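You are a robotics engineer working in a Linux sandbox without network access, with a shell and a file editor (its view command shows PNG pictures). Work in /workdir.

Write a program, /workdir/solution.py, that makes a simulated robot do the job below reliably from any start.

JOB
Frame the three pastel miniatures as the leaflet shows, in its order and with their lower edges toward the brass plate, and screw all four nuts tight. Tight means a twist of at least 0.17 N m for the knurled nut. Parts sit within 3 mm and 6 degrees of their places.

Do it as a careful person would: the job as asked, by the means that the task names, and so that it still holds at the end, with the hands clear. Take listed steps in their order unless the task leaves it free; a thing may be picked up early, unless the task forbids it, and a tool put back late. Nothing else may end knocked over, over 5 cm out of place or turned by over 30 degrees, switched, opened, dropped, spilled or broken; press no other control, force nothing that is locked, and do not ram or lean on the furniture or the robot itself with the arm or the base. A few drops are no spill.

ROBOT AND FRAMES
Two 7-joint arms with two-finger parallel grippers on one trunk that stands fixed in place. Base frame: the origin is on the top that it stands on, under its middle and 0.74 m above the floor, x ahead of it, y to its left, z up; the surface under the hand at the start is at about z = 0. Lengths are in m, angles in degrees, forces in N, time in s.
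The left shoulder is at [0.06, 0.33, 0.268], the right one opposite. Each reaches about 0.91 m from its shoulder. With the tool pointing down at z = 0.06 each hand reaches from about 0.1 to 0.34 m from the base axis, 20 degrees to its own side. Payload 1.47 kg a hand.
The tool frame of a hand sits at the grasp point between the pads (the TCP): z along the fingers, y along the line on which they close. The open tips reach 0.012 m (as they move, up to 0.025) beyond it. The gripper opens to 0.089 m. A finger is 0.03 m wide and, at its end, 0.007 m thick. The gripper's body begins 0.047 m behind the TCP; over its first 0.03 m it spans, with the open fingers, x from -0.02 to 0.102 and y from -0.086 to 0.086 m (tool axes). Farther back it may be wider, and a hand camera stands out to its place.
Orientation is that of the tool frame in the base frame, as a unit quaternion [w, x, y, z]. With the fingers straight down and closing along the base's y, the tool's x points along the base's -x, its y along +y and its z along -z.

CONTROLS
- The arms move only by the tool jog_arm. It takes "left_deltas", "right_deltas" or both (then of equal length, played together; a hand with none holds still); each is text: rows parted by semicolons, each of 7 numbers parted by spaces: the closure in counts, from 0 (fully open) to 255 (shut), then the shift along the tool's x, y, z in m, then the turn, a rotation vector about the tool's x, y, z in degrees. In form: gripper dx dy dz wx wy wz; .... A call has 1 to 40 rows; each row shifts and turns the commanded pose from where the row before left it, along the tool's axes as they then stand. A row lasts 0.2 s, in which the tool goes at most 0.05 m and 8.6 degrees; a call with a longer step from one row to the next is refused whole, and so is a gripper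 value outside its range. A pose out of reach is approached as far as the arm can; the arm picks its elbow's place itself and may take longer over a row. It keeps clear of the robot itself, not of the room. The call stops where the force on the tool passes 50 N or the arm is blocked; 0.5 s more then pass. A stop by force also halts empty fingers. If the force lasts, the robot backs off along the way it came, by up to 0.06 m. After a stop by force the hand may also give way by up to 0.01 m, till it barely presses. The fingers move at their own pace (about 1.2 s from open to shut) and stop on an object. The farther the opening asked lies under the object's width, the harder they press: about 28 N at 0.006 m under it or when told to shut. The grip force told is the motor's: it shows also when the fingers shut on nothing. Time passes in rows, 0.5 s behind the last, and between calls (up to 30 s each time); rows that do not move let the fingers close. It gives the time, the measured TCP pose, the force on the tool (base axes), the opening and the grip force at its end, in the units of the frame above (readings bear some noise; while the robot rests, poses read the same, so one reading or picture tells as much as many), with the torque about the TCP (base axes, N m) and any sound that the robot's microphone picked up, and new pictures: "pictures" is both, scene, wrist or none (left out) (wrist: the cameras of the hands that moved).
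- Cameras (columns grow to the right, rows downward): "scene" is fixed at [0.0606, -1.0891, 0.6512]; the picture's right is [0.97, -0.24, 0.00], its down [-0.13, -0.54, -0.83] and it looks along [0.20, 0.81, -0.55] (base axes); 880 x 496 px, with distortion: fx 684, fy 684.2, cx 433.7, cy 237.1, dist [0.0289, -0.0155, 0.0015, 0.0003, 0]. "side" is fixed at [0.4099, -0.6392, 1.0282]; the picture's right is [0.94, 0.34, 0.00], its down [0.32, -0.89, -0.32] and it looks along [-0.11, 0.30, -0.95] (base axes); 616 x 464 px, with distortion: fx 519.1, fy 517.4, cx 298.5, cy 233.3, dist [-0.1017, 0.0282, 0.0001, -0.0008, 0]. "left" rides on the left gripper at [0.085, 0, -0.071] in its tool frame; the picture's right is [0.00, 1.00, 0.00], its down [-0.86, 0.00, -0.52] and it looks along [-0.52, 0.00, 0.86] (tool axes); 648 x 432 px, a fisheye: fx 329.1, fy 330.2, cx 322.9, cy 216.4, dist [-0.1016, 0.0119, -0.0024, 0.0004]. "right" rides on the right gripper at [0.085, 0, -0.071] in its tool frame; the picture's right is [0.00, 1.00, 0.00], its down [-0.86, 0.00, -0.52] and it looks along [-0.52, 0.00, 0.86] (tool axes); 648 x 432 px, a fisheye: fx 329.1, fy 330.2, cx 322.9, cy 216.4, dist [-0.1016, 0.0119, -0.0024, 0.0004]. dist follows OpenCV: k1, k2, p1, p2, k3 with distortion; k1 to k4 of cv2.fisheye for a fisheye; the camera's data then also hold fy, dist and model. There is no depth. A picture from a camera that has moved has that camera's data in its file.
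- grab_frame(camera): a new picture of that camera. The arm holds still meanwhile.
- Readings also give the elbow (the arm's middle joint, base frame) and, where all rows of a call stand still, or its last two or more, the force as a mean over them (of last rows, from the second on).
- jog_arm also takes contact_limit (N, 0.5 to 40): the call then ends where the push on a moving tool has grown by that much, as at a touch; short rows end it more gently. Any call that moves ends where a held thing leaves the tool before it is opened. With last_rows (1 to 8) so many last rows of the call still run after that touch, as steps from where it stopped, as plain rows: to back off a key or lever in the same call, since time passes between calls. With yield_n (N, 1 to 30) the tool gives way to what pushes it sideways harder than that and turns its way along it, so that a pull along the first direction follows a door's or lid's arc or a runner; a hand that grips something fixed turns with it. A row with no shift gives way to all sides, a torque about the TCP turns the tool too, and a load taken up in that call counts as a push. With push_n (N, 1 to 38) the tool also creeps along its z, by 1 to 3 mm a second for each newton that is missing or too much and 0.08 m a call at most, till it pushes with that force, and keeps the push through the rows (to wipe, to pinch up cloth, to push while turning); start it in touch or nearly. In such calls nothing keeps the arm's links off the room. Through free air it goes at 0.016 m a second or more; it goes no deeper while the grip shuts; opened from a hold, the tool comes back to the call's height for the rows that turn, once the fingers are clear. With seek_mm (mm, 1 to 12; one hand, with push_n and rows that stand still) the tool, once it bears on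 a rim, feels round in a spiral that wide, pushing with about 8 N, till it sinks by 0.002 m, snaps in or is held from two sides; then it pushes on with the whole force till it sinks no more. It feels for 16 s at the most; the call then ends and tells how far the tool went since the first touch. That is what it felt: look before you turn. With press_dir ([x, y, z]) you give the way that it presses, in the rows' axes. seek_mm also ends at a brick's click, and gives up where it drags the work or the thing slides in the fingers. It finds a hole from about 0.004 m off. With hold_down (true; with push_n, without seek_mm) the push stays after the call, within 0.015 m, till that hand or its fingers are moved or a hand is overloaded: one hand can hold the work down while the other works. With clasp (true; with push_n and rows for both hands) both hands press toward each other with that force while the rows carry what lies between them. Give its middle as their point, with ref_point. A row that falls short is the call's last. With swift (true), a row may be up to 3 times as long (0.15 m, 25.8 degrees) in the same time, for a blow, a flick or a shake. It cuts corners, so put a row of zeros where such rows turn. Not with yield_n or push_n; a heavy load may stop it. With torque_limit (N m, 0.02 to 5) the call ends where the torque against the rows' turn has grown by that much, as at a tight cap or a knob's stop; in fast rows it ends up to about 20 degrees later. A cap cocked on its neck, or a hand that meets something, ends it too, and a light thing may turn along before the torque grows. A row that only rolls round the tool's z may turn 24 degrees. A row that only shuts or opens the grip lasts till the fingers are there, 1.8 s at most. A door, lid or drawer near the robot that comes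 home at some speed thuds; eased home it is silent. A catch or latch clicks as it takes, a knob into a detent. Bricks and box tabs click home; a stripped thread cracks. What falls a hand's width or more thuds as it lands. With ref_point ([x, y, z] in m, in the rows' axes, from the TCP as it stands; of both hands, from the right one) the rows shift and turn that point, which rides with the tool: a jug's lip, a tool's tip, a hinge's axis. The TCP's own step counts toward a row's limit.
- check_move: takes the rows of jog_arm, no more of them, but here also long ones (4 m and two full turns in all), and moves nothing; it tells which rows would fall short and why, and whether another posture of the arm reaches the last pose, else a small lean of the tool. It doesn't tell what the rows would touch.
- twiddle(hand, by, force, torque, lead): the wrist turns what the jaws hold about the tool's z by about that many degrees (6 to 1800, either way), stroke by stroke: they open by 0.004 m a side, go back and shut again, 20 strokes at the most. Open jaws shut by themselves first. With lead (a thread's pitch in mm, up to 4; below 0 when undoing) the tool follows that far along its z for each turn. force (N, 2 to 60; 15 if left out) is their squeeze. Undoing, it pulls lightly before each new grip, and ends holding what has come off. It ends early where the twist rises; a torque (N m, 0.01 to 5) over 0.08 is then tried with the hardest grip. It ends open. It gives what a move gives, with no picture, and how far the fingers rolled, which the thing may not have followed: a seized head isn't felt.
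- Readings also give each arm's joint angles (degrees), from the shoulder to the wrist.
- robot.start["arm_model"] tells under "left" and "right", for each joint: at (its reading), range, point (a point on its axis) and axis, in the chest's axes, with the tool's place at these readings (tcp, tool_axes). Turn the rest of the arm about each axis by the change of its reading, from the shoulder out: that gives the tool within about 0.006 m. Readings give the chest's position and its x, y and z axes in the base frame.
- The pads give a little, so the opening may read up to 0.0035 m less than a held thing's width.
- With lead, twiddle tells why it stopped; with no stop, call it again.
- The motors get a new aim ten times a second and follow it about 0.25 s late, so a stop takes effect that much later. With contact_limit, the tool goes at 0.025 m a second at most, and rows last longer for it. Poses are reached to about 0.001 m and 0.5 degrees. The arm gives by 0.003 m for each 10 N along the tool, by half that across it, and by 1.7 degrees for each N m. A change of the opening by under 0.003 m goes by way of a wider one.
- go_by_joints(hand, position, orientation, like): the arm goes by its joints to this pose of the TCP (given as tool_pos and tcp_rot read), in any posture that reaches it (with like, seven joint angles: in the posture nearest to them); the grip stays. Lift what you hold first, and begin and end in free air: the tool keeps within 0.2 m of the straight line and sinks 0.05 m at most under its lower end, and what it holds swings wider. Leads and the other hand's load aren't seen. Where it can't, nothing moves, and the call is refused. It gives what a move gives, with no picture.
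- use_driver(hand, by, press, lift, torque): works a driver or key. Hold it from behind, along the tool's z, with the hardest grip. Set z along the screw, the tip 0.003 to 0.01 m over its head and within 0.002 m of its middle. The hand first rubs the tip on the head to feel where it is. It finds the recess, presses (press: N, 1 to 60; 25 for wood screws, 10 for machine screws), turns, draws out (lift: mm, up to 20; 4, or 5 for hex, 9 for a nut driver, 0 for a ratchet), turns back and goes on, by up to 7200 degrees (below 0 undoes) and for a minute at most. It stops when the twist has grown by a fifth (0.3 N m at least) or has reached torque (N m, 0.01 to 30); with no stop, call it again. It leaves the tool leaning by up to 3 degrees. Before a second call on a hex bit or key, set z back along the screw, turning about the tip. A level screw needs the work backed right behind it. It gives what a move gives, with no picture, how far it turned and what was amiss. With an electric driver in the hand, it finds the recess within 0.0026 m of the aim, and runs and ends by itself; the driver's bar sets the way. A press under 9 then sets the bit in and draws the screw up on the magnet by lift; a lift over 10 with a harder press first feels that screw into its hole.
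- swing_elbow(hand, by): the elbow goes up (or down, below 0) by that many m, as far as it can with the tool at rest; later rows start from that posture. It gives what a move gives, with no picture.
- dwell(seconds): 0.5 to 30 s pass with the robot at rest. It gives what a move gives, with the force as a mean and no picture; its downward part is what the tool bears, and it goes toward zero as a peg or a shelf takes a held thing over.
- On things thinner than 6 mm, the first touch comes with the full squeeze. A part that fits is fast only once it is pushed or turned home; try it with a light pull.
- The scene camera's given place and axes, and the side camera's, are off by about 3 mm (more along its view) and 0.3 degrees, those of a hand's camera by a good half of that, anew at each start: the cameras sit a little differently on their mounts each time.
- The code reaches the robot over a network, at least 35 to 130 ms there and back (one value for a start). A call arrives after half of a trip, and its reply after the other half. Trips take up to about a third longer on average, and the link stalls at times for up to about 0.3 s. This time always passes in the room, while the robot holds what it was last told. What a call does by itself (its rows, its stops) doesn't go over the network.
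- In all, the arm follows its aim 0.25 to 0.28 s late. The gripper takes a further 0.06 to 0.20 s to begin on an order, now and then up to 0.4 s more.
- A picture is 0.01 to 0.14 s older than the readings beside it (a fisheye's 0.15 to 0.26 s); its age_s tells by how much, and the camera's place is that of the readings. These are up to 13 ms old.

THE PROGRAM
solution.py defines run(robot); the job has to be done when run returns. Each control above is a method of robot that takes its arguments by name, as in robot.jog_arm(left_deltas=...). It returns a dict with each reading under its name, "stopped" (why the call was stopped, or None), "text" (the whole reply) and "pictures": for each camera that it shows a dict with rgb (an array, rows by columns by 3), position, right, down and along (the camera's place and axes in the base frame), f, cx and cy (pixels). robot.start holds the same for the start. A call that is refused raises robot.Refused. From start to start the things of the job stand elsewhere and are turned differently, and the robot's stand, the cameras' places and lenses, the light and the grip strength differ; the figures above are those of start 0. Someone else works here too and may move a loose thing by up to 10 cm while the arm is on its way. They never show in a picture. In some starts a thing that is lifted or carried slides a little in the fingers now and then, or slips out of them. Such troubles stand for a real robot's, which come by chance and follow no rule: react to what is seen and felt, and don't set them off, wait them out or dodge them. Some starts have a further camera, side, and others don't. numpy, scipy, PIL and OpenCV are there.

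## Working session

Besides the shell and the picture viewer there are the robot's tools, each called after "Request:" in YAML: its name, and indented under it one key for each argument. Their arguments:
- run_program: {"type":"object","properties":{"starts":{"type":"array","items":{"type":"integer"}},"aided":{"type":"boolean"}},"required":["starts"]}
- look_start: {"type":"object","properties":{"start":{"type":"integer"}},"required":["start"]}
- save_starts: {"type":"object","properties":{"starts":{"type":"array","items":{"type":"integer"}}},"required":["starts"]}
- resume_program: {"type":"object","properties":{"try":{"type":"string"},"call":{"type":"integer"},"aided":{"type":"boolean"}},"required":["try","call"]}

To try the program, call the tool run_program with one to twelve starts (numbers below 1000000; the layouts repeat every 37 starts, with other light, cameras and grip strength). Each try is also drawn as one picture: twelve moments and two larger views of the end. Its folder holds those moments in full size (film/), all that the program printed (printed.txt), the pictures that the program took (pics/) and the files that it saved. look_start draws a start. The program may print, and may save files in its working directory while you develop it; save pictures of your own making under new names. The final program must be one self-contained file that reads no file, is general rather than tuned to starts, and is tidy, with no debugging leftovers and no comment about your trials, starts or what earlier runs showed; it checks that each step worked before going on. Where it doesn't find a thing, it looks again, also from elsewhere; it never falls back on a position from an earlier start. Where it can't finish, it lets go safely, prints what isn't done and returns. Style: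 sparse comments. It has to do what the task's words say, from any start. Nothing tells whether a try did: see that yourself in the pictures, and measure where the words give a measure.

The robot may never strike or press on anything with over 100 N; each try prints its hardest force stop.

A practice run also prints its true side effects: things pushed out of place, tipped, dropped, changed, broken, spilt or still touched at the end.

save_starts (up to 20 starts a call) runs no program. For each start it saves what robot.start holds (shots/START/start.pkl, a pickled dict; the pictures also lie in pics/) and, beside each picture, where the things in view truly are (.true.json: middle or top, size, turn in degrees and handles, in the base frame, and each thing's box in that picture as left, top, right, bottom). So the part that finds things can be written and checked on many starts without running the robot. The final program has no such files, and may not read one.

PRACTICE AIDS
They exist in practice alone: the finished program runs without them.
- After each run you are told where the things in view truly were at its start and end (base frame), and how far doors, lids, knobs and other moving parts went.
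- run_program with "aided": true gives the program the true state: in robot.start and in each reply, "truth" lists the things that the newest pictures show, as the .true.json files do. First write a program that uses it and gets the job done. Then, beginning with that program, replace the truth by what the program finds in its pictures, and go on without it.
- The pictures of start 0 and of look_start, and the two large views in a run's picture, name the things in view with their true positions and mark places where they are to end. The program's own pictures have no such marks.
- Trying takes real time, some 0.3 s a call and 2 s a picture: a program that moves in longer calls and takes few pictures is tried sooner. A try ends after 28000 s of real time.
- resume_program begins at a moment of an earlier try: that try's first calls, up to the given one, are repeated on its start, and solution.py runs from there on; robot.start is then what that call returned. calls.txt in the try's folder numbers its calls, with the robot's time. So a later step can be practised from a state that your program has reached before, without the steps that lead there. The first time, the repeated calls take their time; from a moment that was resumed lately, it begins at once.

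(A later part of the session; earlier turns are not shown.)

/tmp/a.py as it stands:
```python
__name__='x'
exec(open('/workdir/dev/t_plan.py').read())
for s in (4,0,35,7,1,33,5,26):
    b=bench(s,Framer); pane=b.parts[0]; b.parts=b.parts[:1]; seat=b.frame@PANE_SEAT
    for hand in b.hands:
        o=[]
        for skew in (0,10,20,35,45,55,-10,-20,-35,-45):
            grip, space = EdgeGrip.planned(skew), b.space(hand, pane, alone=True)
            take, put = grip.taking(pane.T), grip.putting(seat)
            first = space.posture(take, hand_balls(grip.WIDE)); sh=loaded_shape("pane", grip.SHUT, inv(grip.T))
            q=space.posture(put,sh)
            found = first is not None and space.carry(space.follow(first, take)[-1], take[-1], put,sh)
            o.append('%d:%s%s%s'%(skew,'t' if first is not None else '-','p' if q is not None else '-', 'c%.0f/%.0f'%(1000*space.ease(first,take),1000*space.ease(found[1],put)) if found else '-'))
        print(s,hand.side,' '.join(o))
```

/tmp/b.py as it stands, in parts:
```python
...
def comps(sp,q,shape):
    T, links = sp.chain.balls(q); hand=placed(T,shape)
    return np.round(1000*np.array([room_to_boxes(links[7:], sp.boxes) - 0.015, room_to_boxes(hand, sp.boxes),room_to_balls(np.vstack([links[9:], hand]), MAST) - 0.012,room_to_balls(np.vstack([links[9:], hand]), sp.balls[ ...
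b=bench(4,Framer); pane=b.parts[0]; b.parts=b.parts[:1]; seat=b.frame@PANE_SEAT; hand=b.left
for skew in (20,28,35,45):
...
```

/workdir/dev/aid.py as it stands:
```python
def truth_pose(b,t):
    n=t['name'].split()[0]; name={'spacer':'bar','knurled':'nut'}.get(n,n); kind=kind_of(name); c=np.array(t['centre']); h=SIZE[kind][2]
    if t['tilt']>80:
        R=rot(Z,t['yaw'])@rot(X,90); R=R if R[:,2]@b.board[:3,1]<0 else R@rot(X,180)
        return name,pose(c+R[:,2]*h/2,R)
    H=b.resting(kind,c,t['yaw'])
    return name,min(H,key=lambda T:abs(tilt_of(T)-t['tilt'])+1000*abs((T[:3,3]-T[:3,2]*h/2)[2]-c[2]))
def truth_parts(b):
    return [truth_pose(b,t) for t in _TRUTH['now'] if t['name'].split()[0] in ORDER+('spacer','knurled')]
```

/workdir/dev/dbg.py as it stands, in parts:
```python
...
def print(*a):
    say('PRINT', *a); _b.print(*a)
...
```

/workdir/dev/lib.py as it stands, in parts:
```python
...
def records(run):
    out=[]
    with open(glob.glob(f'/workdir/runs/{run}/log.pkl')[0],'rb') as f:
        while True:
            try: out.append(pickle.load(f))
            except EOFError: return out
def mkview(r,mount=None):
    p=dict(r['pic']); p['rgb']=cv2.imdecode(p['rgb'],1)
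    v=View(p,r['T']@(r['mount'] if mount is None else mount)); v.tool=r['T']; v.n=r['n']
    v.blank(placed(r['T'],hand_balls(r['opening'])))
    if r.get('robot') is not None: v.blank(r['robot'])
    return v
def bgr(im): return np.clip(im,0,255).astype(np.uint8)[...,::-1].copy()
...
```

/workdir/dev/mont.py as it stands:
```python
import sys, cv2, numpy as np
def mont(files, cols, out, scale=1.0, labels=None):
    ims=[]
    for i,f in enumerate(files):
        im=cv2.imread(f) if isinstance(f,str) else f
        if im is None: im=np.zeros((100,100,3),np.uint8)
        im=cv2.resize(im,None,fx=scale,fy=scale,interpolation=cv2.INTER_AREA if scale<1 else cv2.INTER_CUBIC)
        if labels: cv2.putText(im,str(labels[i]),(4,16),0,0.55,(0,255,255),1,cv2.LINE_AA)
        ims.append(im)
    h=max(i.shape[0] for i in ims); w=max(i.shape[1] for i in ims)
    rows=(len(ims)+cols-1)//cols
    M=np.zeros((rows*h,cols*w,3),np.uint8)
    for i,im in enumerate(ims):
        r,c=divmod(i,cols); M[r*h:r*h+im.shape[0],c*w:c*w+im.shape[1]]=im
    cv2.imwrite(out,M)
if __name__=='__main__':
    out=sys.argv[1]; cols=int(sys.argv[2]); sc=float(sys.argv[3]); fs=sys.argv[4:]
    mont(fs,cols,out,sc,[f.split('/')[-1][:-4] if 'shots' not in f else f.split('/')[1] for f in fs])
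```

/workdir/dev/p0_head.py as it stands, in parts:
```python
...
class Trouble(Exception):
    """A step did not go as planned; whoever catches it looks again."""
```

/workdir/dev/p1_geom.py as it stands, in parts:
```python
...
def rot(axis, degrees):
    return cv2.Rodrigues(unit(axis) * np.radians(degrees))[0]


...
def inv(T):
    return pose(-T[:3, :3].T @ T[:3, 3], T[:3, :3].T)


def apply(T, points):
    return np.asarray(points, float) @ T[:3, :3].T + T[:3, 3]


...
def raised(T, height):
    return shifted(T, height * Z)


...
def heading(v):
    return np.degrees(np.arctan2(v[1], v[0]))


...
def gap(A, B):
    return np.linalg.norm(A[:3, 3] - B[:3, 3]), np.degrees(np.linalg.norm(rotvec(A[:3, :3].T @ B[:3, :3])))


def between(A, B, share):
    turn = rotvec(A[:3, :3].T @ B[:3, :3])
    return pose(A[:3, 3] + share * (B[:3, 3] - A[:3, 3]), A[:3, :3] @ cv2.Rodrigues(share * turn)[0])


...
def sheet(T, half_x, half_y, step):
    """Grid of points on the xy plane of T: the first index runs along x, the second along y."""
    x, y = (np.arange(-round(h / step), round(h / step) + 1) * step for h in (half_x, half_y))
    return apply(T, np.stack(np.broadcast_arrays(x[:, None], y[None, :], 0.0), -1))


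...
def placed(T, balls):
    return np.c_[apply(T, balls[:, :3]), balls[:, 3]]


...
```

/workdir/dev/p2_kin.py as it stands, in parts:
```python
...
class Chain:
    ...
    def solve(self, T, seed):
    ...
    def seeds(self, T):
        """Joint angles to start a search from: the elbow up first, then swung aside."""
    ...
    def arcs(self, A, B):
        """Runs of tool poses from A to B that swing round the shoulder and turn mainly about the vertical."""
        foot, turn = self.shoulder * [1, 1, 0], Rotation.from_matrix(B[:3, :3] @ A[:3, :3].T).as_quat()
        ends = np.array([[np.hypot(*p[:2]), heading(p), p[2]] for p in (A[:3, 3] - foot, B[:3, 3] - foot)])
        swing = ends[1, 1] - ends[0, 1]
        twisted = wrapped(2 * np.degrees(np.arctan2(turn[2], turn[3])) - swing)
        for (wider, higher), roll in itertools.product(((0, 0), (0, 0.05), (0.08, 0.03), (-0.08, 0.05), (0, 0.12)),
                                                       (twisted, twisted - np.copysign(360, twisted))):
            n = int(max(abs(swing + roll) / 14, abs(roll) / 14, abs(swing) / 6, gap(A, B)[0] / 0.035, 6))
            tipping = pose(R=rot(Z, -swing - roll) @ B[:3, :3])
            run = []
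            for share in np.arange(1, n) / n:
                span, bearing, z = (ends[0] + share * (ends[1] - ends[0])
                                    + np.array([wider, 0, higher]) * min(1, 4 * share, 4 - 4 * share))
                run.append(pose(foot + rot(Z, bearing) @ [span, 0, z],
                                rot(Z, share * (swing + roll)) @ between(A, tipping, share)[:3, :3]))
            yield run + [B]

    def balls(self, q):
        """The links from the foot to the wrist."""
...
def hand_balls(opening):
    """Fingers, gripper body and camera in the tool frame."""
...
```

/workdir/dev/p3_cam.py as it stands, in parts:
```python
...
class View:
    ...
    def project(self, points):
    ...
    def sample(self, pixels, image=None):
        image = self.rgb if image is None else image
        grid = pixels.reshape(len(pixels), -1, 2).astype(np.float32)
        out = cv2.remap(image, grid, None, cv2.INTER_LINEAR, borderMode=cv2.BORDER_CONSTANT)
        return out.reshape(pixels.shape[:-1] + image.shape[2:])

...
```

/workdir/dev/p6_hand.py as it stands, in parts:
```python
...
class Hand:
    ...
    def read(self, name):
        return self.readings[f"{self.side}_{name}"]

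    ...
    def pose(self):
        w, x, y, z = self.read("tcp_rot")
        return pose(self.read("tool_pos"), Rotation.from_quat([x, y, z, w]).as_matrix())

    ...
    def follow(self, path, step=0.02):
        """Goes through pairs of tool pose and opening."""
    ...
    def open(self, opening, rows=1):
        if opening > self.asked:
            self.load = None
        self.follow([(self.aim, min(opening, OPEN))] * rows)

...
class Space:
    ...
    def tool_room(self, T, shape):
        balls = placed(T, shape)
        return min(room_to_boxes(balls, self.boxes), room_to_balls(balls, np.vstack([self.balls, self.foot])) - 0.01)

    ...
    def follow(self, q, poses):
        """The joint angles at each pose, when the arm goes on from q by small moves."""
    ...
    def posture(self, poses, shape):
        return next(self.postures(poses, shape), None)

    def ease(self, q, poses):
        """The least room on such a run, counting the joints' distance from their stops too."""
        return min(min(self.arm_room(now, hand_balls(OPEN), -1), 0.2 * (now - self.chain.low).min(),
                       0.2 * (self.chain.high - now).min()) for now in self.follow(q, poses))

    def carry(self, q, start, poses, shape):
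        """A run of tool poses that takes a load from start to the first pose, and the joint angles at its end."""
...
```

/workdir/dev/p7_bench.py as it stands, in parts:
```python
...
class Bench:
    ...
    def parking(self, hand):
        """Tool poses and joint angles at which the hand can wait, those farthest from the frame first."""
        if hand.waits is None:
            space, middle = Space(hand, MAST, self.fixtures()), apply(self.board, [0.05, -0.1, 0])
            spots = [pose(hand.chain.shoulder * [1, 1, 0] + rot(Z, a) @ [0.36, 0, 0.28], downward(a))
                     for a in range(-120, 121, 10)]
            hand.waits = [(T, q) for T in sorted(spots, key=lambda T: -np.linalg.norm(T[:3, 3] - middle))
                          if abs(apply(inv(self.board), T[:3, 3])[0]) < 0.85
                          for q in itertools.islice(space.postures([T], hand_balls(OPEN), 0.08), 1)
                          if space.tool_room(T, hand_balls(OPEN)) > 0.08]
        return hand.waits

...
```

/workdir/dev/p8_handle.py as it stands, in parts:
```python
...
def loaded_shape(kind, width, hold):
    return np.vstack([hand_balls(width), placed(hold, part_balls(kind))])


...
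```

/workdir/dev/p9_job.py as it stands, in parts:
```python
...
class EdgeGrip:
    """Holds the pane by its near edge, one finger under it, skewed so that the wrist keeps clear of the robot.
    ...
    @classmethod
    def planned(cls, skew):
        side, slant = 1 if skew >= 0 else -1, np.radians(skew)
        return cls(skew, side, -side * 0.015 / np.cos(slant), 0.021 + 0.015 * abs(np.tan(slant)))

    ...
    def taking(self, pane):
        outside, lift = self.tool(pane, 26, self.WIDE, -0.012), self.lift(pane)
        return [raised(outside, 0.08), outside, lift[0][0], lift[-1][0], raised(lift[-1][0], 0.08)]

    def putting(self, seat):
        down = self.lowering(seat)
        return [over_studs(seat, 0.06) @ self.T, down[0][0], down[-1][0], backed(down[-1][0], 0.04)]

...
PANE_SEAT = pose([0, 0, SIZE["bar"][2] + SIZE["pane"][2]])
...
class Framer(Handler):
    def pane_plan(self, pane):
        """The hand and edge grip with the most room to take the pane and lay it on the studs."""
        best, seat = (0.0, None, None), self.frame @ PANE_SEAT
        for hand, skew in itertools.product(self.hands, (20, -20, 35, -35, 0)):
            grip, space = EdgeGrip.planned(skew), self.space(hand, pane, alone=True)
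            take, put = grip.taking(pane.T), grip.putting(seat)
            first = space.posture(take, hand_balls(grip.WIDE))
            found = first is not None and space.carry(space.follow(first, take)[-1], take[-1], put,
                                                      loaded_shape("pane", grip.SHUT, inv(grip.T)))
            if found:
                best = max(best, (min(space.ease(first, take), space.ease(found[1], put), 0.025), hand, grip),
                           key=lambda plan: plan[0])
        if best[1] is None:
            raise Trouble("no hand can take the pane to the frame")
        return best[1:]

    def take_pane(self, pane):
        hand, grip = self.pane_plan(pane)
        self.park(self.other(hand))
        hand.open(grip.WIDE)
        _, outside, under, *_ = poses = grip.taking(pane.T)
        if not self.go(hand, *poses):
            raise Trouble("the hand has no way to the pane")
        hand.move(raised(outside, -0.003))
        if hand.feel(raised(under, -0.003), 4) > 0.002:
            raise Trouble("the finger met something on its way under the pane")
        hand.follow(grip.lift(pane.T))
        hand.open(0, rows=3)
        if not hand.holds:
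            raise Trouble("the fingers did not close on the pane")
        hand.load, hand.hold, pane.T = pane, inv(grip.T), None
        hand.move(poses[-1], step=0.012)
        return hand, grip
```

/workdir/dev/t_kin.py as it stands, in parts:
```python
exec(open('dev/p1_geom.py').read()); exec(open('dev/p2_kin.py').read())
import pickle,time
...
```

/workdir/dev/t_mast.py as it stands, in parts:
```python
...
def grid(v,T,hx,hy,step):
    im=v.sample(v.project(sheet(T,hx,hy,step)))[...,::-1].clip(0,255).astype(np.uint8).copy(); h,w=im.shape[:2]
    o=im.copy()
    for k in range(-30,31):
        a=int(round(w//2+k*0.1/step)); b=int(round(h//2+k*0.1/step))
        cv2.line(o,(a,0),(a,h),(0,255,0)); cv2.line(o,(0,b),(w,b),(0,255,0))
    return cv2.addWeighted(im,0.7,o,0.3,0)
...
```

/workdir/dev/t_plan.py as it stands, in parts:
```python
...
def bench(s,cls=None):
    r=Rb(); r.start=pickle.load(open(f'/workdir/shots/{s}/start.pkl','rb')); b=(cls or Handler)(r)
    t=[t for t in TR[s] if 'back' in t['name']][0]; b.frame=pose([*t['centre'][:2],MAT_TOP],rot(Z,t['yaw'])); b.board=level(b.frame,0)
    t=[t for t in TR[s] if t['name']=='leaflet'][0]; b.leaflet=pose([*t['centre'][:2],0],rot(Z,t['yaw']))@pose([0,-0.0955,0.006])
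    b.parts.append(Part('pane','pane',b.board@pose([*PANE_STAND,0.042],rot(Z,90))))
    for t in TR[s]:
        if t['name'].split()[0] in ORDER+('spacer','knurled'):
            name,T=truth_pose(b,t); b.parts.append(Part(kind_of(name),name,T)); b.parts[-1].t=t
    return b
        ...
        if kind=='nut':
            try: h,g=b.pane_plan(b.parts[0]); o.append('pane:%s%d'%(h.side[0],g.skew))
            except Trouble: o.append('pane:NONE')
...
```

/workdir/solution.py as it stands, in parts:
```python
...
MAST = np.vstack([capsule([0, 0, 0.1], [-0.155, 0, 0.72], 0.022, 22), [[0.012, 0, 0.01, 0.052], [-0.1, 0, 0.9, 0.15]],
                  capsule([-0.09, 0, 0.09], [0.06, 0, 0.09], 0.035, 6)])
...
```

```bash
cd /workdir && sed -i 's/rot(Z,90))))/rot(Z,-90))))/' dev/t_plan.py && sed -i 's/for skew in (0,10,20,35,45,55,-10,-20,-35,-45)/for skew in (0,10,20,28,35,45,-10,-20,-28,-35,-45)/' /tmp/a.py && python3 /tmp/a.py
```

```text
4 left 0:t-- 10:t-- 20:t-- 28:tp- 35:tp- 45:t-- -10:--- -20:--- -28:--- -35:--- -45:---
4 right 0:--- 10:--- 20:--- 28:-p- 35:-p- 45:--- -10:--- -20:--- -28:--- -35:--- -45:---
0 left 0:t-- 10:tp- 20:tp- 28:tp- 35:tp- 45:tpc40/21 -10:t-- -20:t-- -28:t-- -35:t-- -45:---
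0 right 0:--- 10:--- 20:-p- 28:-p- 35:-p- 45:-p- -10:--- -20:t-- -28:t-- -35:--- -45:---
35 left 0:t-- 10:t-- 20:tp- 28:tp- 35:tp- 45:tp- -10:t-- -20:t-- -28:t-- -35:t-- -45:---
35 right 0:t-- 10:--- 20:--- 28:--- 35:-p- 45:-p- -10:t-- -20:t-- -28:t-- -35:t-- -45:tp-
7 left 0:tp- 10:tpc52/31 20:tpc50/29 28:tpc48/27 35:tpc45/24 45:tpc40/19 -10:t-- -20:t-- -28:t-- -35:t-- -45:---
7 right 0:--- 10:-p- 20:-p- 28:-p- 35:-p- 45:-p- -10:--- -20:--- -28:--- -35:--- -45:---
1 left 0:tp- 10:tp- 20:t-- 28:t-- 35:t-- 45:t-- -10:tpc52/25 -20:tpc50/13 -28:tpc48/9 -35:tpc45/19 -45:tpc40/21
1 right 0:-p- 10:-p- 20:--- 28:--- 35:--- 45:--- -10:-p- -20:-p- -28:-p- -35:-p- -45:-p-
33 left 0:t-- 10:t-- 20:t-- 28:t-- 35:t-- 45:t-- -10:t-- -20:tp- -28:tp- -35:tpc45/24 -45:tpc40/21
33 right 0:--- 10:--- 20:--- 28:--- 35:--- 45:--- -10:-p- -20:-p- -28:-p- -35:-p- -45:-p-
5 left 0:t-- 10:t-- 20:t-- 28:tp- 35:tp- 45:tp- -10:--- -20:--- -28:--- -35:--- -45:---
5 right 0:tp- 10:-p- 20:tp- 28:tpc7/10 35:t-- 45:tpc6/0 -10:-p- -20:-p- -28:-p- -35:-p- -45:-p-
26 left 0:t-- 10:t-- 20:t-- 28:tp- 35:tp- 45:tp- -10:--- -20:--- -28:--- -35:--- -45:---
26 right 0:tp- 10:-p- 20:tp- 28:tpc7/9 35:t-- 45:tpc6/0 -10:-p- -20:-p- -28:-p- -35:-p- -45:-p-
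```

```bash
cd /workdir && python3 - <<'E'
s=open('dev/p9_job.py').read()
s=s.replace('''    def planned(cls, skew):
        side, slant = 1 if skew >= 0 else -1, np.radians(skew)
        return cls(skew, side, -side * 0.015 / np.cos(slant), 0.021 + 0.015 * abs(np.tan(slant)))''','''    def planned(cls, skew, side, shift):
        slant = np.radians(skew)
        return cls(skew, side, shift - side * 0.015 / np.cos(slant), 0.021 + 0.015 * abs(np.tan(slant)))''')
open('dev/p9_job.py','w').write(s)
E
cat > /tmp/a.py <<'E'
__name__='x'
exec(open('/workdir/dev/t_plan.py').read())
for s in (4,0,35,7,1,33,5):
  b=bench(s,Framer); pane=b.parts[0]; b.parts=b.parts[:1]; seat=b.frame@PANE_SEAT
  for turn,hand,shift in itertools.product((0,180),b.hands,(0,0.025,-0.025)):
        o=[]; P=pane.T@pose(R=rot(Z,turn))
        for skew,side in ((0,1),(10,1),(20,1),(28,1),(35,1),(0,-1),(-10,-1),(-20,-1),(-28,-1),(-35,-1)):
            grip, space = EdgeGrip.planned(skew,side,shift), b.space(hand, pane, alone=True)
            take, put = grip.taking(P), grip.putting(seat)
            first = space.posture(take, hand_balls(grip.WIDE)); sh=loaded_shape("pane", grip.SHUT, inv(grip.T))
            found = first is not None and space.carry(space.follow(first, take)[-1], take[-1], put,sh)
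            if found: o.append('%d/%d:%.0f,%.0f,%.0f'%(skew,side,1000*min(space.tool_room(T,hand_balls(grip.WIDE)) for T in take[1:3]),1000*space.ease(first,take),1000*space.ease(found[1],put)))
        if o: print(s,turn,hand.side[0],shift,' '.join(o))
E
python3 /tmp/a.py
```

```text
0 180 l 0 10/1:6,29,24 20/1:5,39,29 28/1:4,38,27 35/1:3,35,24
0 180 l 0.025 10/1:-5,22,1 20/1:3,25,29 28/1:4,31,27 35/1:3,35,24
0 180 l -0.025 0/1:8,30,5 10/1:6,40,31 20/1:5,34,29 28/1:4,26,27 35/1:3,23,24 0/-1:8,30,5
0 180 r 0 20/1:5,39,7 28/1:4,38,27 35/1:3,29,24
0 180 r 0.025 28/1:4,31,13 35/1:3,35,24
0 180 r -0.025 20/1:5,40,19 28/1:4,34,27 35/1:3,15,24
35 180 l 0 28/1:4,8,27 35/1:3,3,24
35 180 l 0.025 28/1:4,26,27 35/1:3,21,24
35 180 r 0 35/1:3,23,18
35 180 r 0.025 35/1:3,35,5
7 0 l 0 10/1:12,52,31 20/1:11,50,29 28/1:10,48,27 35/1:6,45,24
7 0 l 0.025 20/1:11,50,29 28/1:10,48,27 35/1:6,45,24
7 0 l -0.025 0/1:14,53,31 10/1:12,52,31 20/1:11,50,29 28/1:10,48,20 35/1:6,45,23 0/-1:14,53,31
7 180 l 0 0/1:-6,24,28 10/1:6,29,31 20/1:5,39,29 28/1:4,38,27 35/1:3,35,24 0/-1:-6,24,28
7 180 l 0.025 0/1:-4,25,5 10/1:-5,22,31 20/1:3,25,29 28/1:4,31,27 35/1:3,35,24 0/-1:-4,25,5
7 180 l -0.025 0/1:8,30,31 10/1:6,40,31 20/1:5,40,29 28/1:4,38,20 35/1:3,35,23 0/-1:8,30,31 -10/-1:-2,22,10
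7 180 r 0 10/1:6,29,13 20/1:5,39,29 28/1:4,38,27 35/1:3,0,24
7 180 r 0.025 20/1:3,25,21 28/1:4,31,27 35/1:3,6,24
7 180 r -0.025 0/1:8,30,5 10/1:6,40,27 20/1:5,40,29 28/1:4,29,20 0/-1:8,30,5
1 0 l 0 -10/-1:12,52,25 -20/-1:11,50,13 -28/-1:10,48,9 -35/-1:6,45,19
1 0 l 0.025 0/1:14,53,22 0/-1:14,53,22 -10/-1:12,52,17 -28/-1:10,48,4 -35/-1:6,45,20
1 0 l -0.025 -10/-1:12,52,12 -20/-1:11,50,29 -28/-1:10,48,20 -35/-1:6,45,23
1 180 l 0 0/1:-6,24,20 10/1:6,29,2 0/-1:-6,24,20 -10/-1:-3,23,31 -20/-1:5,25,13 -28/-1:4,12,9 -35/-1:3,1,19
1 180 l 0.025 0/1:-4,25,31 10/1:-5,22,15 20/1:3,25,1 0/-1:-4,25,31 -10/-1:6,27,17 -28/-1:4,9,4 -35/-1:2,3,20
1 180 l -0.025 0/1:8,30,6 0/-1:8,30,6 -10/-1:-2,22,27 -20/-1:-7,18,29 -28/-1:-3,19,20 -35/-1:3,7,23
33 0 l 0 -35/-1:6,45,24
33 0 l 0.025 -28/-1:10,48,27 -35/-1:6,45,24
33 0 l -0.025 -35/-1:6,45,21
33 180 l 0 -20/-1:5,25,7 -28/-1:4,12,27 -35/-1:3,1,24
33 180 l 0.025 -20/-1:5,17,21 -28/-1:4,9,27
33 180 l -0.025 -28/-1:-3,19,13 -35/-1:3,7,24
5 0 r 0 28/1:10,7,10
5 180 r 0 0/1:-6,24,31 10/1:6,29,31 20/1:5,39,28 28/1:4,38,27 0/-1:-6,24,31 -10/-1:-3,23,31 -20/-1:5,25,29 -28/-1:4,12,27 -35/-1:3,1,24
5 180 r 0.025 0/1:-4,25,31 10/1:-5,22,31 20/1:3,25,29 28/1:4,31,27 0/-1:-4,25,31 -10/-1:6,27,31 -20/-1:5,17,29 -28/-1:4,9,27
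5 180 r -0.025 0/1:8,30,31 10/1:6,40,31 20/1:5,40,28 28/1:4,38,17 0/-1:8,30,31 -10/-1:-2,22,31 -20/-1:-7,18,29 -28/-1:-3,19,27 -35/-1:3,7,24
```

```bash
cd /workdir && python3 - <<'E'
s=open('dev/p2_kin.py').read()
a=s.index("        for (wider, higher), roll in"); b=s.index("            yield run + [B]")
s=s[:a]+'''        bows = (0, 0, 0), (0, 0.05, 0), (0.08, 0.03, 0), (-0.08, 0.05, 0), (0, 0.12, 0), (0, 0.2, 40), (0.06, 0.2, 60)
        for (wider, higher, dip), roll in itertools.product(bows, (twisted, twisted - np.copysign(360, twisted))):
            n = int(max(abs(swing + roll) / 14, abs(roll) / 14, abs(swing) / 6, gap(A, B)[0] / 0.035, 6, 100 * higher))
            tipping, run = pose(R=rot(Z, -swing - roll) @ B[:3, :3]), []
            for share in np.arange(1, n) / n:
                bow = min(1, 3 * share, 3 - 3 * share)
                span, bearing, z = ends[0] + share * (ends[1] - ends[0]) + [bow * wider, 0, bow * higher]
                R = rot(Z, share * (swing + roll)) @ between(A, tipping, share)[:3, :3]
                run.append(pose(foot + rot(Z, bearing) @ [span, 0, z], rot(np.cross(Z, R[:, 2]), bow * dip) @ R))
'''+s[b:]
open('dev/p2_kin.py','w').write(s)
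s=open('/tmp/a.py').read()
s=s.replace("1000*space.ease(found[1],put)))","1000*space.ease(found[1],put))+'|%.0f,%.0f'%(100*max(T[2,3] for T in found[0]),np.degrees(np.abs(np.array(space.follow(space.follow(first, take)[-1],found[0]))[:,5]).min())))").replace("(0,0.025,-0.025)","(0,)")
open('/tmp/a.py','w').write(s)
E
python3 /tmp/a.py
```

```text
0 180 l 0 10/1:6,29,24|15,67 20/1:5,39,29|15,60 28/1:4,38,27|15,56 35/1:3,35,24|15,53
0 180 r 0 20/1:5,39,7|19,61 28/1:4,38,27|19,57 35/1:3,29,24|19,55
35 180 l 0 28/1:4,8,27|19,54 35/1:3,3,24|15,49
35 180 r 0 35/1:3,23,18|19,58
7 0 l 0 10/1:12,52,31|19,83 20/1:11,50,29|19,82 28/1:10,48,27|19,77 35/1:6,45,24|19,72
7 180 l 0 0/1:-6,24,28|15,76 10/1:6,29,31|15,69 20/1:5,39,29|15,62 28/1:4,38,27|15,59 35/1:3,35,24|15,57 0/-1:-6,24,28|15,76
7 180 r 0 10/1:6,29,13|19,61 20/1:5,39,29|19,57 28/1:4,38,27|19,55 35/1:3,0,24|19,56
1 0 l 0 0/1:14,53,11|34,33 0/-1:14,53,11|34,33 -10/-1:12,52,26|19,85 -20/-1:11,50,13|19,96 -28/-1:10,48,9|19,93 -35/-1:6,45,19|19,91
1 180 l 0 0/1:-6,24,20|15,71 10/1:6,29,2|15,69 0/-1:-6,24,20|15,71 -10/-1:-3,23,31|15,76 -20/-1:5,25,13|15,82 -28/-1:4,12,9|15,87 -35/-1:3,1,19|15,91
33 0 l 0 -28/-1:10,48,12|34,55 -35/-1:6,45,24|19,97
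33 180 l 0 -20/-1:5,25,7|15,75 -28/-1:4,12,27|15,80 -35/-1:3,1,24|15,84
5 0 r 0 28/1:10,7,10|19,64
5 180 r 0 0/1:-6,24,31|15,71 10/1:6,29,31|15,67 20/1:5,39,28|15,66 28/1:4,38,27|15,66 0/-1:-6,24,31|15,71 -10/-1:-3,23,31|15,76 -20/-1:5,25,29|15,83 -28/-1:4,12,27|15,89 -35/-1:3,1,24|15,94
```

```bash
cd /workdir && cat > /tmp/c.py <<'E'
exec(open('/tmp/b.py').read().split("b=bench(4")[0])
for s in (7,4):
    b=bench(s,Framer); pane=b.parts[0]; b.parts=b.parts[:1]; seat=b.frame@PANE_SEAT; hand=b.left
    grip, space = EdgeGrip.planned(35,1,0), b.space(hand, pane, alone=True)
    take, put = grip.taking(pane.T), grip.putting(seat); sh=loaded_shape("pane", grip.SHUT, inv(grip.T))
    first = space.posture(take, hand_balls(grip.WIDE)); q=space.follow(first, take)[-1]; print(s,np.round(np.degrees(q)))
    for path in hand.chain.arcs(take[-1],put[0]):
        run=[q]
        for T in path:
            n=hand.chain.solve(T,run[-1])
            if n is None or np.abs(n-run[-1]).max()>0.8: break
            run.append(n)
        print('  ',len(run)-1,len(path),np.round(np.degrees(run[len(run)//2])),np.round(np.degrees(run[-1])),np.min([comps(space,r,sh) for r in run],0), len(run)>len(path) and np.min([comps(space,r,sh) for r in space.follow(run[-1],put) or [q]],0))
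E
python3 /tmp/c.py
```

```text
7 [ -4.  25.   3. 123.  51.  97. 126.]
   6 9 [  2.  15.  10. 141.  89.  75. 123.] [ 17.  14.  24. 146. 152.  58. 103.] [ 70  26 139 234 101] False
   5 19 [  8.  50.  13.  81.  28. 119. 129.] [ 22.  73.  19.  38.  11. 144. 128.] [-38  50 120 282 144] False
   6 9 [  2.   6.   9. 142.  88.  76. 130.] [ 18.   3.  25. 146. 151.  51. 111.] [119  51 139 216  97] False
   5 19 [  7.  47.  13.  81.  29. 121. 131.] [ 22.  70.  20.  38.  13. 147. 131.] [-18  69 123 279 122] False
   6 9 [  6.  20.  12. 128.  91.  71. 132.] [ 22.  20.  23. 129. 152.  47. 105.] [102  -9 139 237 139] False
   3 19 [  4.  44.  10.  89.  37. 113. 132.] [  9.  56.  14.  67.  30. 124. 135.] [ 30  44 133 324 163] False
   6 9 [ -2.  -5.   5. 155.  82.  82. 128.] [ 16. -12.  25. 163. 149.  57. 116.] [118  81 139 223  50] False
   19 19 [ 42.  58.  37.  67. -47. 144.  86.] [  28.   34.   44.  130. -146.   72.   64.] [ 25  49  50  36 127] [ 24 -24  32 118 146]
   9 12 [  5.  -8.  13. 146.  98.  70. 141.] [ 17.  -1.  33. 142. 169.  42. 105.] [125  81 139 193  96] False
   5 19 [  7.  44.  14.  81.  30. 124. 133.] [ 22.  69.  22.  32.  18. 154. 138.] [-16  81 127 259  79] False
   7 20 [  4.  -9.   8. 133.  57.  77. 157.] [-66. -57.  56. 122.  82. 111. 172.] [125  81  19 211 137] False
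   20 20 [ 43.  43.  29.  43. -35. 134.  72.] [  41.   29.   30.  129. -143.   67.   70.] [  4  49  52  10 156] [ 24 -24  32 118 154]
   4 20 [  2.   5.   5. 128.  55.  82. 142.] [  8.  -6.  10. 125.  47.  69. 168.] [108  76 139 317 155] False
   20 20 [ 38.  38.  27.  46. -25. 115.  72.] [  47.   28.   24.  129. -142.   65.   72.] [ -1  49  52  28 160] [ 24 -24  32 118 158]
4 [  4.  11.   4. 143.  59.  90. 122.]
   6 9 [ 14.   4.  14. 156. 106.  71. 117.] [-13.  29.  68. 150. 172.  56.  73.] [ 69  31  43 123  71] False
   6 19 [ 15.  37.  13. 104.  35. 106. 128.] [ 34.  65.  22.  55.  10. 136. 128.] [-34  55  12 153 126] False
   5 9 [ 14.  -7.  14. 158. 105.  71. 128.] [ 25.  -6.  27. 156. 150.  54. 114.] [125  56  43 135  67] False
   6 19 [ 14.  34.  13. 105.  36. 109. 129.] [ 33.  62.  24.  55.  13. 140. 131.] [-14  74  20 154 126] False
   5 9 [ 18.   9.  17. 143. 109.  64. 125.] [ 29.  12.  25. 139. 152.  50. 107.] [104  11  43 125 112] False
   5 19 [ 16.  40.  14.  96.  37. 109. 132.] [ 31.  73.  22.  38.  23. 139. 142.] [-53  34  30 166 126] False
   5 9 [  8. -21.   8. 171.  94.  78. 129.] [ 25. -24.  27. 172. 147.  58. 123.] [125  81  43 162   3] False
   19 19 [ 52.  60.  37.  63. -36. 147.  97.] [  42.   39.   45.  125. -135.   81.   60.] [ 27  49  15 -29 103] [ 24 -24  15  12 156]
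   8 12 [ 14. -21.  14. 157. 101.  71. 143.] [ 20. -15.  43. 147. 171.  37. 114.] [125  81  43  87  66] False
   6 19 [ 14.  30.  14. 104.  37. 112. 131.] [ 32.  58.  25.  51.  17. 146. 137.] [-17  81  32 150 100] False
   5 20 [ 10. -20.  10. 150.  67.  76. 150.] [-10. -37.  34. 144.  71.  79. 170.] [125  81  43 203  99] False
   20 20 [ 51.  42.  33.  44. -28. 137.  88.] [  54.   33.   33.  124. -130.   75.   65.] [  5  49  32 -92 126] [ 24 -24  15  12 163]
   4 20 [ 10. -12.   9. 147.  65.  75. 144.] [ -7. -26.  36. 139.  62.  70. 170.] [112  81  43 212 111] False
   20 20 [ 45.  35.  32.  53. -21. 115.  87.] [  61.   31.   25.  124. -128.   72.   67.] [  6  49  36 -91 126] [ 24 -24  15  12 167]
```

```bash
cd /workdir && cat > /tmp/c.py <<'E'
exec(open('/tmp/b.py').read().split("b=bench(4")[0])
b=bench(4,Framer); pane=b.parts[0]; b.parts=b.parts[:1]; seat=b.frame@PANE_SEAT; hand=b.left; P=pane.T@pose(R=rot(Z,180))
print([ (round(heading(T[:3,0])),np.round(np.degrees(q))) for T,q in b.parking(b.right)][:4])
for skew,shift in itertools.product((20,28,35,42),(0,0.03,-0.03)):
    grip, space = EdgeGrip.planned(skew,1,shift), b.space(hand, pane, alone=True)
    take, put = grip.taking(P), grip.putting(seat); sh=loaded_shape("pane", grip.SHUT, inv(grip.T))
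    o=[]
    for poses,s in ((take,hand_balls(grip.WIDE)),(put,sh)):
        q=hand.chain.solve(poses[0],next(hand.chain.seeds(poses[0]))); run=space.follow(q,poses)
        C=np.array([comps(space,r,s) for r in run[1:]]); o.append(C[:,3]); o.append(C.min(0))
        r=run[1+C[:,3].argmin()]; T,links=hand.chain.balls(r); a=np.vstack([links[9:],placed(T,s)]); B=space.balls[len(MAST):]
        D=np.linalg.norm(a[:,None,:3]-B[:,:3],axis=2)-a[:,None,3]-B[:,3]; i,j=np.unravel_index(D.argmin(),D.shape); o.append((i+9,j))
    print(skew,shift,*o)
E
python3 /tmp/c.py
```

```text
[(-120, array([-120.,  -23.,   -0.,  131.,   -0.,   72.,    0.])), (-110, array([-110.,  -23.,   -0.,  131.,   -0.,   72.,    0.])), (-100, array([-100.,  -23.,   -0.,  131.,   -0.,   72.,    0.])), (-90, array([-90., -23.,  -0., 131.,  -0.,  72.,   0.]))]
20 0 [-8 22 58 31  8] [ 39  -3  86  -8 199] (np.int64(26), np.int64(10)) [16 16 18 -4] [ 29 -17  39  -4 187] (np.int64(91), np.int64(3))
20 0.03 [ 6 38 75 48 19] [ 23  -6  97   6 201] (np.int64(26), np.int64(10)) [  0  -1   2 -20] [ 29 -12  45 -20 192] (np.int64(92), np.int64(3))
20 -0.03 [-18   5  35   8  -4] [ 40  -3  76 -18 198] (np.int64(27), np.int64(9)) [33 33 32 13] [ 29 -21  34  13 181] (np.int64(94), np.int64(2))
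28 0 [-8 10 45 16  7] [ 38  -4  77  -8 197] (np.int64(28), np.int64(9)) [21 21 18  1] [ 27 -21  41   1 182] (np.int64(94), np.int64(2))
28 0.03 [ 4 32 68 39 19] [ 28  -4  89   4 198] (np.int64(27), np.int64(9)) [  8   8   9 -14] [ 27 -15  51 -14 187] (np.int64(94), np.int64(2))
28 -0.03 [-19 -12  25  -4  -4] [ 38  -4  66 -19 196] (np.int64(28), np.int64(7)) [35 36 32 23] [ 27 -27  12  23 176] (np.int64(94), np.int64(2))
35 0 [-6  1 40 11 11] [ 35  -6  72  -6 194] (np.int64(28), np.int64(7)) [23 24 19 12] [ 24 -24  15  12 178] (np.int64(95), np.int64(3))
35 0.03 [ 4 21 60 30 22] [ 35  -6  82   4 195] (np.int64(28), np.int64(9)) [12 13  7 -9] [ 24 -16  45  -9 183] (np.int64(94), np.int64(2))
35 -0.03 [-22 -15  24  -3  -2] [ 35  -6  59 -22 194] (np.int64(28), np.int64(7)) [40 41 37 35] [ 24 -31 -14  35 172] (np.int64(95), np.int64(3))
42 0 [-5  2 43 17 16] [ 32  -7  55  -5 191] (np.int64(28), np.int64(7)) [28 30 25 25] [-37 -25 -51  25 161] (np.int64(94), np.int64(2))
42 0.03 [10 17 59 30 29] [ 32  -7  74  10 192] (np.int64(28), np.int64(7)) [14 15  9  2] [-38 -16 -24   2 169] (np.int64(95), np.int64(3))
42 -0.03 [-12  -5  32  10   9] [ 32  -7  41 -12 191] (np.int64(28), np.int64(7)) [48 49 46 50] [-38 -34 -56  46 150] (np.int64(94), np.int64(2))
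```

```bash
cd /workdir && python3 - <<'E'
s=open('dev/p2_kin.py').read()
a=s.index("        bows = (0, 0, 0)"); b=s.index("            yield run + [B]")
s=s[:a]+'''        for (wider, higher), roll in itertools.product(((0, 0), (0, 0.05), (0.08, 0.03), (-0.08, 0.05), (0, 0.12)),
                                                       (twisted, twisted - np.copysign(360, twisted))):
            n = int(max(abs(swing + roll) / 14, abs(roll) / 14, abs(swing) / 6, gap(A, B)[0] / 0.035, 6))
            tipping, run = pose(R=rot(Z, -swing - roll) @ B[:3, :3]), []
            for share in np.arange(1, n) / n:
                bow = min(1, 4 * share, 4 - 4 * share)
                span, bearing, z = ends[0] + share * (ends[1] - ends[0]) + [bow * wider, 0, bow * higher]
                run.append(pose(foot + rot(Z, bearing) @ [span, 0, z],
                                rot(Z, share * (swing + roll)) @ between(A, tipping, share)[:3, :3]))
'''+s[b:]
open('dev/p2_kin.py','w').write(s)
s=open('dev/p7_bench.py').read()
s=s.replace("[0.36, 0, 0.28]","[0.45, 0, 0.28]")
open('dev/p7_bench.py','w').write(s)
s=open('dev/p9_job.py').read()
s=s.replace("return [raised(outside, 0.08), outside,","return [raised(outside, 0.04), outside,")
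open('dev/p9_job.py','w').write(s)
s=open('/tmp/a.py').read()
s=s.replace("(0,)):","(0,0.015,-0.015)):").replace("(4,0,35,7,1,33,5)","(4,0,35,33)")
open('/tmp/a.py','w').write(s)
E
python3 /tmp/a.py; python3 /tmp/c.py
```

```text
4 180 l 0 28/1:4,3,1|19,65 35/1:3,1,12|15,60
4 180 l 0.015 35/1:3,10,1|15,60
4 180 l -0.015 20/1:5,1,4|19,70
0 180 l 0 10/1:6,29,24|15,67 20/1:5,39,29|15,60 28/1:4,38,27|15,56 35/1:3,35,24|15,53
0 180 l 0.015 10/1:-3,24,10|15,67 20/1:5,30,29|15,60 28/1:4,38,27|15,55 35/1:3,35,24|15,53
0 180 l -0.015 10/1:6,36,31|15,67 20/1:5,40,29|15,60 28/1:4,38,27|15,56 35/1:3,35,24|15,54
0 180 r 0 20/1:5,39,7|19,61 28/1:4,38,27|19,57 35/1:3,27,24|19,54
0 180 r 0.015 28/1:4,38,19|19,58 35/1:3,35,24|19,56
0 180 r -0.015 20/1:5,40,14|19,61 28/1:4,38,27|19,56 35/1:3,19,24|19,51
35 180 l 0 20/1:5,34,23|19,59 28/1:4,25,27|15,52 35/1:3,22,24|15,49
35 180 l 0.015 20/1:5,30,10|19,59 28/1:4,36,27|15,52 35/1:3,33,24|15,49
35 180 l -0.015 20/1:5,23,29|19,60 28/1:4,16,27|19,55 35/1:3,11,24|15,50
35 180 r 0 35/1:3,23,18|19,58
35 180 r 0.015 35/1:3,32,10|19,59
35 180 r -0.015 28/1:4,18,7|19,63
33 0 l 0 -35/-1:6,45,24|19,97
33 0 l 0.015 -28/-1:10,48,23|19,99 -35/-1:6,45,24|19,97
33 0 l -0.015 -35/-1:6,45,24|19,96
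33 180 l 0 -20/-1:5,25,7|15,75 -28/-1:4,12,27|15,80 -35/-1:3,1,24|15,84
33 180 l 0.015 -20/-1:5,20,16|15,76 -28/-1:4,9,27|15,81 -35/-1:3,2,24|15,85
33 180 l -0.015 -28/-1:4,17,19|15,78 -35/-1:3,4,24|15,83
[(-120, array([-120.,   -5.,   -0.,  114.,   -0.,   71.,   -0.])), (-110, array([-110.,   -5.,   -0.,  114.,   -0.,   71.,   -0.])), (-100, array([-100.,   -5.,   -0.,  114.,   -0.,   71.,   -0.])), (-90, array([-90.,  -5.,  -0., 114.,  -0.,  71.,  -0.]))]
20 0 [ 9 22 58 31 14] [ 39  -3  86   9 199] (np.int64(28), np.int64(8)) [16 16 18 -4] [ 29 -17  39  -4 187] (np.int64(91), np.int64(3))
20 0.03 [29 38 75 48 29] [ 23  -6  97  29 201] (np.int64(28), np.int64(8)) [  0  -1   2 -20] [ 29 -12  45 -20 192] (np.int64(92), np.int64(3))
20 -0.03 [-6  5 35  8  3] [ 40  -3  76  -6 198] (np.int64(28), np.int64(8)) [33 33 32 13] [ 29 -21  34  13 181] (np.int64(94), np.int64(2))
28 0 [ 3 10 45 16 14] [ 38  -4  77   3 197] (np.int64(28), np.int64(8)) [21 21 18  1] [ 27 -21  41   1 182] (np.int64(94), np.int64(2))
28 0.03 [16 32 68 39 28] [ 28  -4  89  16 198] (np.int64(28), np.int64(8)) [  8   8   9 -14] [ 27 -15  51 -14 187] (np.int64(94), np.int64(2))
28 -0.03 [-12 -12  25  -4  -4] [ 38  -4  66 -12 196] (np.int64(28), np.int64(5)) [35 36 32 23] [ 27 -27  12  23 176] (np.int64(94), np.int64(2))
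35 0 [ 1  1 40 11 11] [ 35  -6  72   1 194] (np.int64(28), np.int64(5)) [23 24 19 12] [ 24 -24  15  12 178] (np.int64(95), np.int64(3))
35 0.03 [16 21 60 30 30] [ 35  -6  82  16 195] (np.int64(28), np.int64(8)) [12 13  7 -9] [ 24 -16  45  -9 183] (np.int64(94), np.int64(2))
35 -0.03 [-15 -15  24  -3  -2] [ 35  -6  59 -15 194] (np.int64(28), np.int64(5)) [40 41 37 35] [ 24 -31 -14  35 172] (np.int64(95), np.int64(3))
42 0 [ 2  2 43 17 16] [ 32  -7  55   2 191] (np.int64(28), np.int64(5)) [28 30 25 25] [-37 -25 -51  25 161] (np.int64(94), np.int64(2))
42 0.03 [16 17 59 30 29] [ 32  -7  74  16 192] (np.int64(28), np.int64(7)) [14 15  9  2] [-38 -16 -24   2 169] (np.int64(95), np.int64(3))
42 -0.03 [-5 -5 32 10  9] [ 32  -7  41  -5 191] (np.int64(28), np.int64(5)) [48 49 46 50] [-38 -34 -56  46 150] (np.int64(94), np.int64(2))
```

```bash
cd /workdir && python3 - <<'E'
s=open('dev/p9_job.py').read()
a=s.index("    def pane_plan(self"); b=s.index("    def take_pane")
s=s[:a]+'''    def pane_plan(self, pane):
        """The hand and edge grip with the most room to take the pane and lay it on the studs; the pane as it faces them."""
        plans, seat = [], self.frame @ PANE_SEAT
        for shift in (0, 0.012, -0.012, 0.025, -0.025):
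            for hand, turn, skew in itertools.product(self.hands, (0, 180), (10, 20, 28, 35, -10, -20, -28, -35)):
                grip, space = EdgeGrip.planned(skew, shift), self.space(hand, pane, alone=True)
                T, wide = pane.T @ pose(R=rot(Z, turn)), hand_balls(grip.WIDE)
                take, put = grip.taking(T), grip.putting(seat)
                if min(space.tool_room(at, wide) for at in take[1:3]) < 0.002:
                    continue
                first = space.posture(take, wide)
                found = first is not None and space.carry(space.follow(first, take)[-1], take[-1], put,
                                                          loaded_shape("pane", grip.SHUT, inv(grip.T)))
                if found:
                    room = min(space.ease(first, take), space.ease(found[1], put), 0.025)
                    plans.append((room - 0.0005 * len(found[0]) - abs(skew) / 9000, hand, grip, T))
            if plans and max(plan[0] for plan in plans) > 0.008:
                break
        if not plans:
            raise Trouble("no hand can take the pane to the frame")
        return max(plans, key=lambda plan: plan[0])[1:]

'''+s[b:]
s=s.replace('''    def planned(cls, skew, side, shift):
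        slant = np.radians(skew)''','''    def planned(cls, skew, shift):
        side, slant = np.sign(skew), np.radians(skew)''')
s=s.replace("hand, grip = self.pane_plan(pane)","hand, grip, pane.T = self.pane_plan(pane)")
open('dev/p9_job.py','w').write(s)
s=open('dev/t_plan.py').read()
s=s.replace("h,g=b.pane_plan(b.parts[0]); o.append('pane:%s%d'%(h.side[0],g.skew))","h,g,T=b.pane_plan(b.parts[0]); o.append('pane:%s%d/%d/%.0f'%(h.side[0],g.skew,gap(T,b.parts[0].T)[1]+.5,1000*g.T[0,3]))")
open('dev/t_plan.py','w').write(s)
E
(python3 dev/t_plan.py $(seq 0 36) > /tmp/p1.txt 2>&1 &) ; cat > /tmp/d.py <<'E'
exec(open('/workdir/dev/lib.py').read())
ims=[]
for run,idx in (('010_start1',(45,47,49,52,53,54)),('010_start0',(49,56,57)),):
    R=records(run)
    for i in idx:
        r=R[i]; v=mkview(r); t=[t for t in r['truth'] if 'pane' in t['name']][0]
        if i in (45,52): print(t)
        # ortho crop near a corner
        T=pose(t['centre'],rot(Z,t['yaw']))
        if t['tilt']>3: T=T@pose(R=rot(X,-t['tilt']))
        g=sheet(T,0.15,0.08,0.0006); im=v.sample(v.project(g)); im=np.transpose(im,(1,0,2))[::-1]
        ims.append(bgr(255*(im/255)**0.7))
mont(ims,3,'/workdir/v/a.png',1,list(range(len(ims))))
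E
python3 /tmp/d.py
```

```text
{'name': 'acrylic pane', 'centre': [0.373, 0.425, 0.04], 'size': [0.26, 0.12, 0.004], 'yaw': 0.0, 'tilt': 0, 'foot_top_z': [0.038, 0.042]}
{'name': 'acrylic pane', 'centre': [0.436, 0.148, 0.076], 'size': [0.26, 0.12, 0.004], 'yaw': 91.0, 'tilt': 13, 'foot_top_z': [0.061, 0.091]}
```

View /workdir/v/a.png

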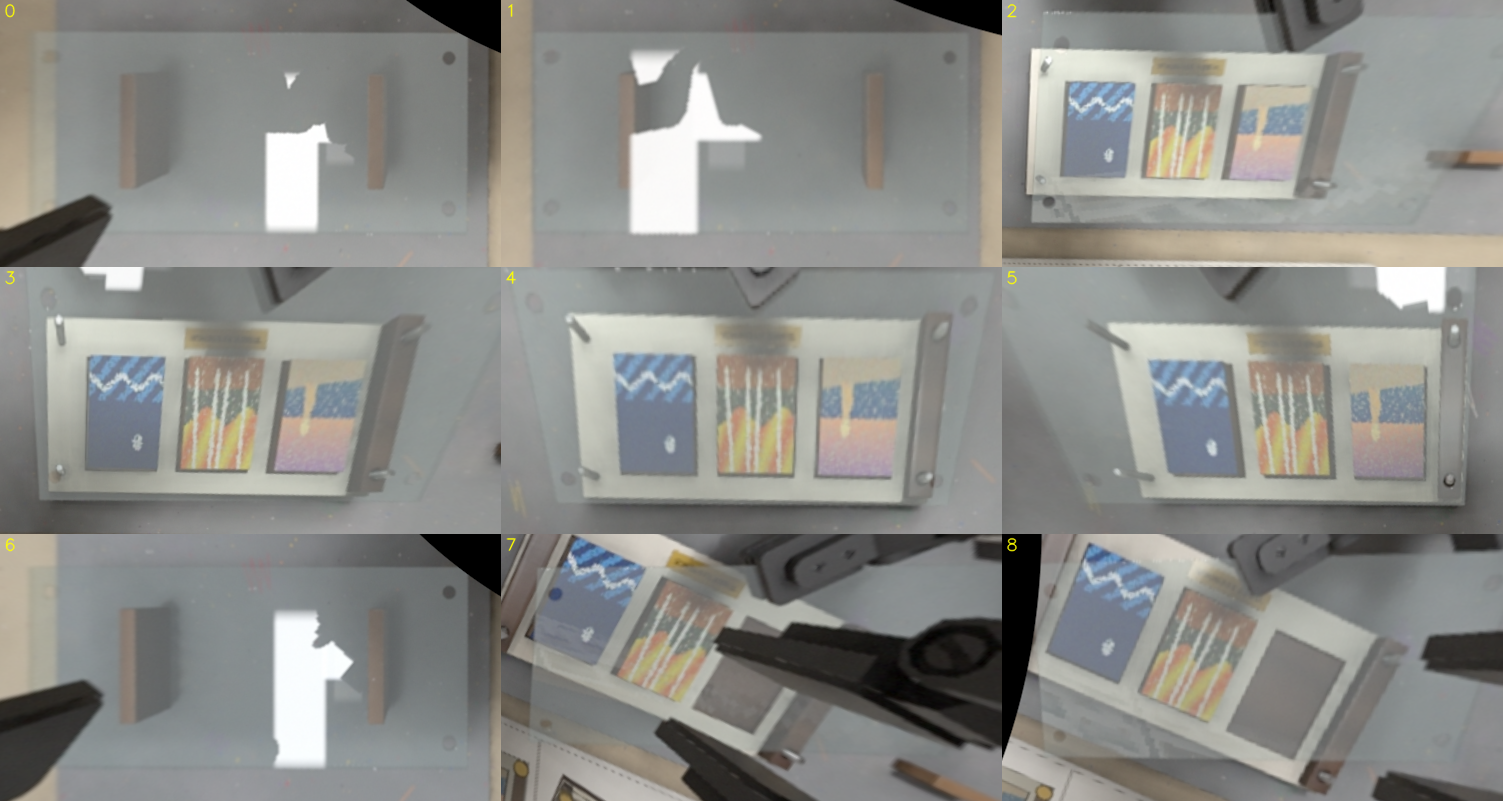

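```bash
cd /workdir && cat /tmp/p1.txt | sed -E 's/\[rest[^]]*\]//' | grep -oE "^[0-9]+ |pane:[^ ]*|[a-z]+:NONE" | tr '\n' ' '; cat > /tmp/d.py <<'E'
exec(open('/workdir/dev/lib.py').read())
import matplotlib; matplotlib.use('Agg'); import matplotlib.pyplot as plt
fig,ax=plt.subplots(3,4,figsize=(15,9))
for row,(run,i) in enumerate((('010_start1',45),('010_start1',47),('010_start4',52))):
    r=records(run)[i]; v=mkview(r); t=[t for t in r['truth'] if 'pane' in t['name']][0]
    T=pose(np.array(t['centre'])+[0,0,.002],rot(Z,t['yaw']))
    for k,(a,b,along) in enumerate((([0,0.06,0],Y,X),([0,-0.06,0],-Y,X),([0.13,0,0],X,Y),([-0.13,0,0],-X,Y))):
        s=np.linspace(-0.008,0.008,65); u=np.linspace(-0.03,0.03,40)+(0.09 if k<2 else 0)
        P=np.array(a)+s[:,None,None]*b+u[None,:,None]*along
        im=v.sample(v.project(apply(T,P))).mean(1)
        e=apply(inv(T),v.eye)-a
        for c,col in enumerate('rgb'): ax[row,k].plot(s*1000,im[:,c],col)
        ax[row,k].set_title('%s %d bottom edge at %.1f'%(run,i,(e@b)/e[2]*4)); ax[row,k].grid()
plt.tight_layout(); plt.savefig('/workdir/v/a.png',dpi=80)
E
python3 /tmp/d.py
```

```text
0  pane:l20/180/-1 1  pane:l-10/0/1 2  pane:l20/180/-1 Traceback (most recent call last):
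  File "/tmp/d.py", line 2, in <module>
    import matplotlib; matplotlib.use('Agg'); import matplotlib.pyplot as plt
    ^^^^^^^^^^^^^^^^^
ModuleNotFoundError: No module named 'matplotlib'
```

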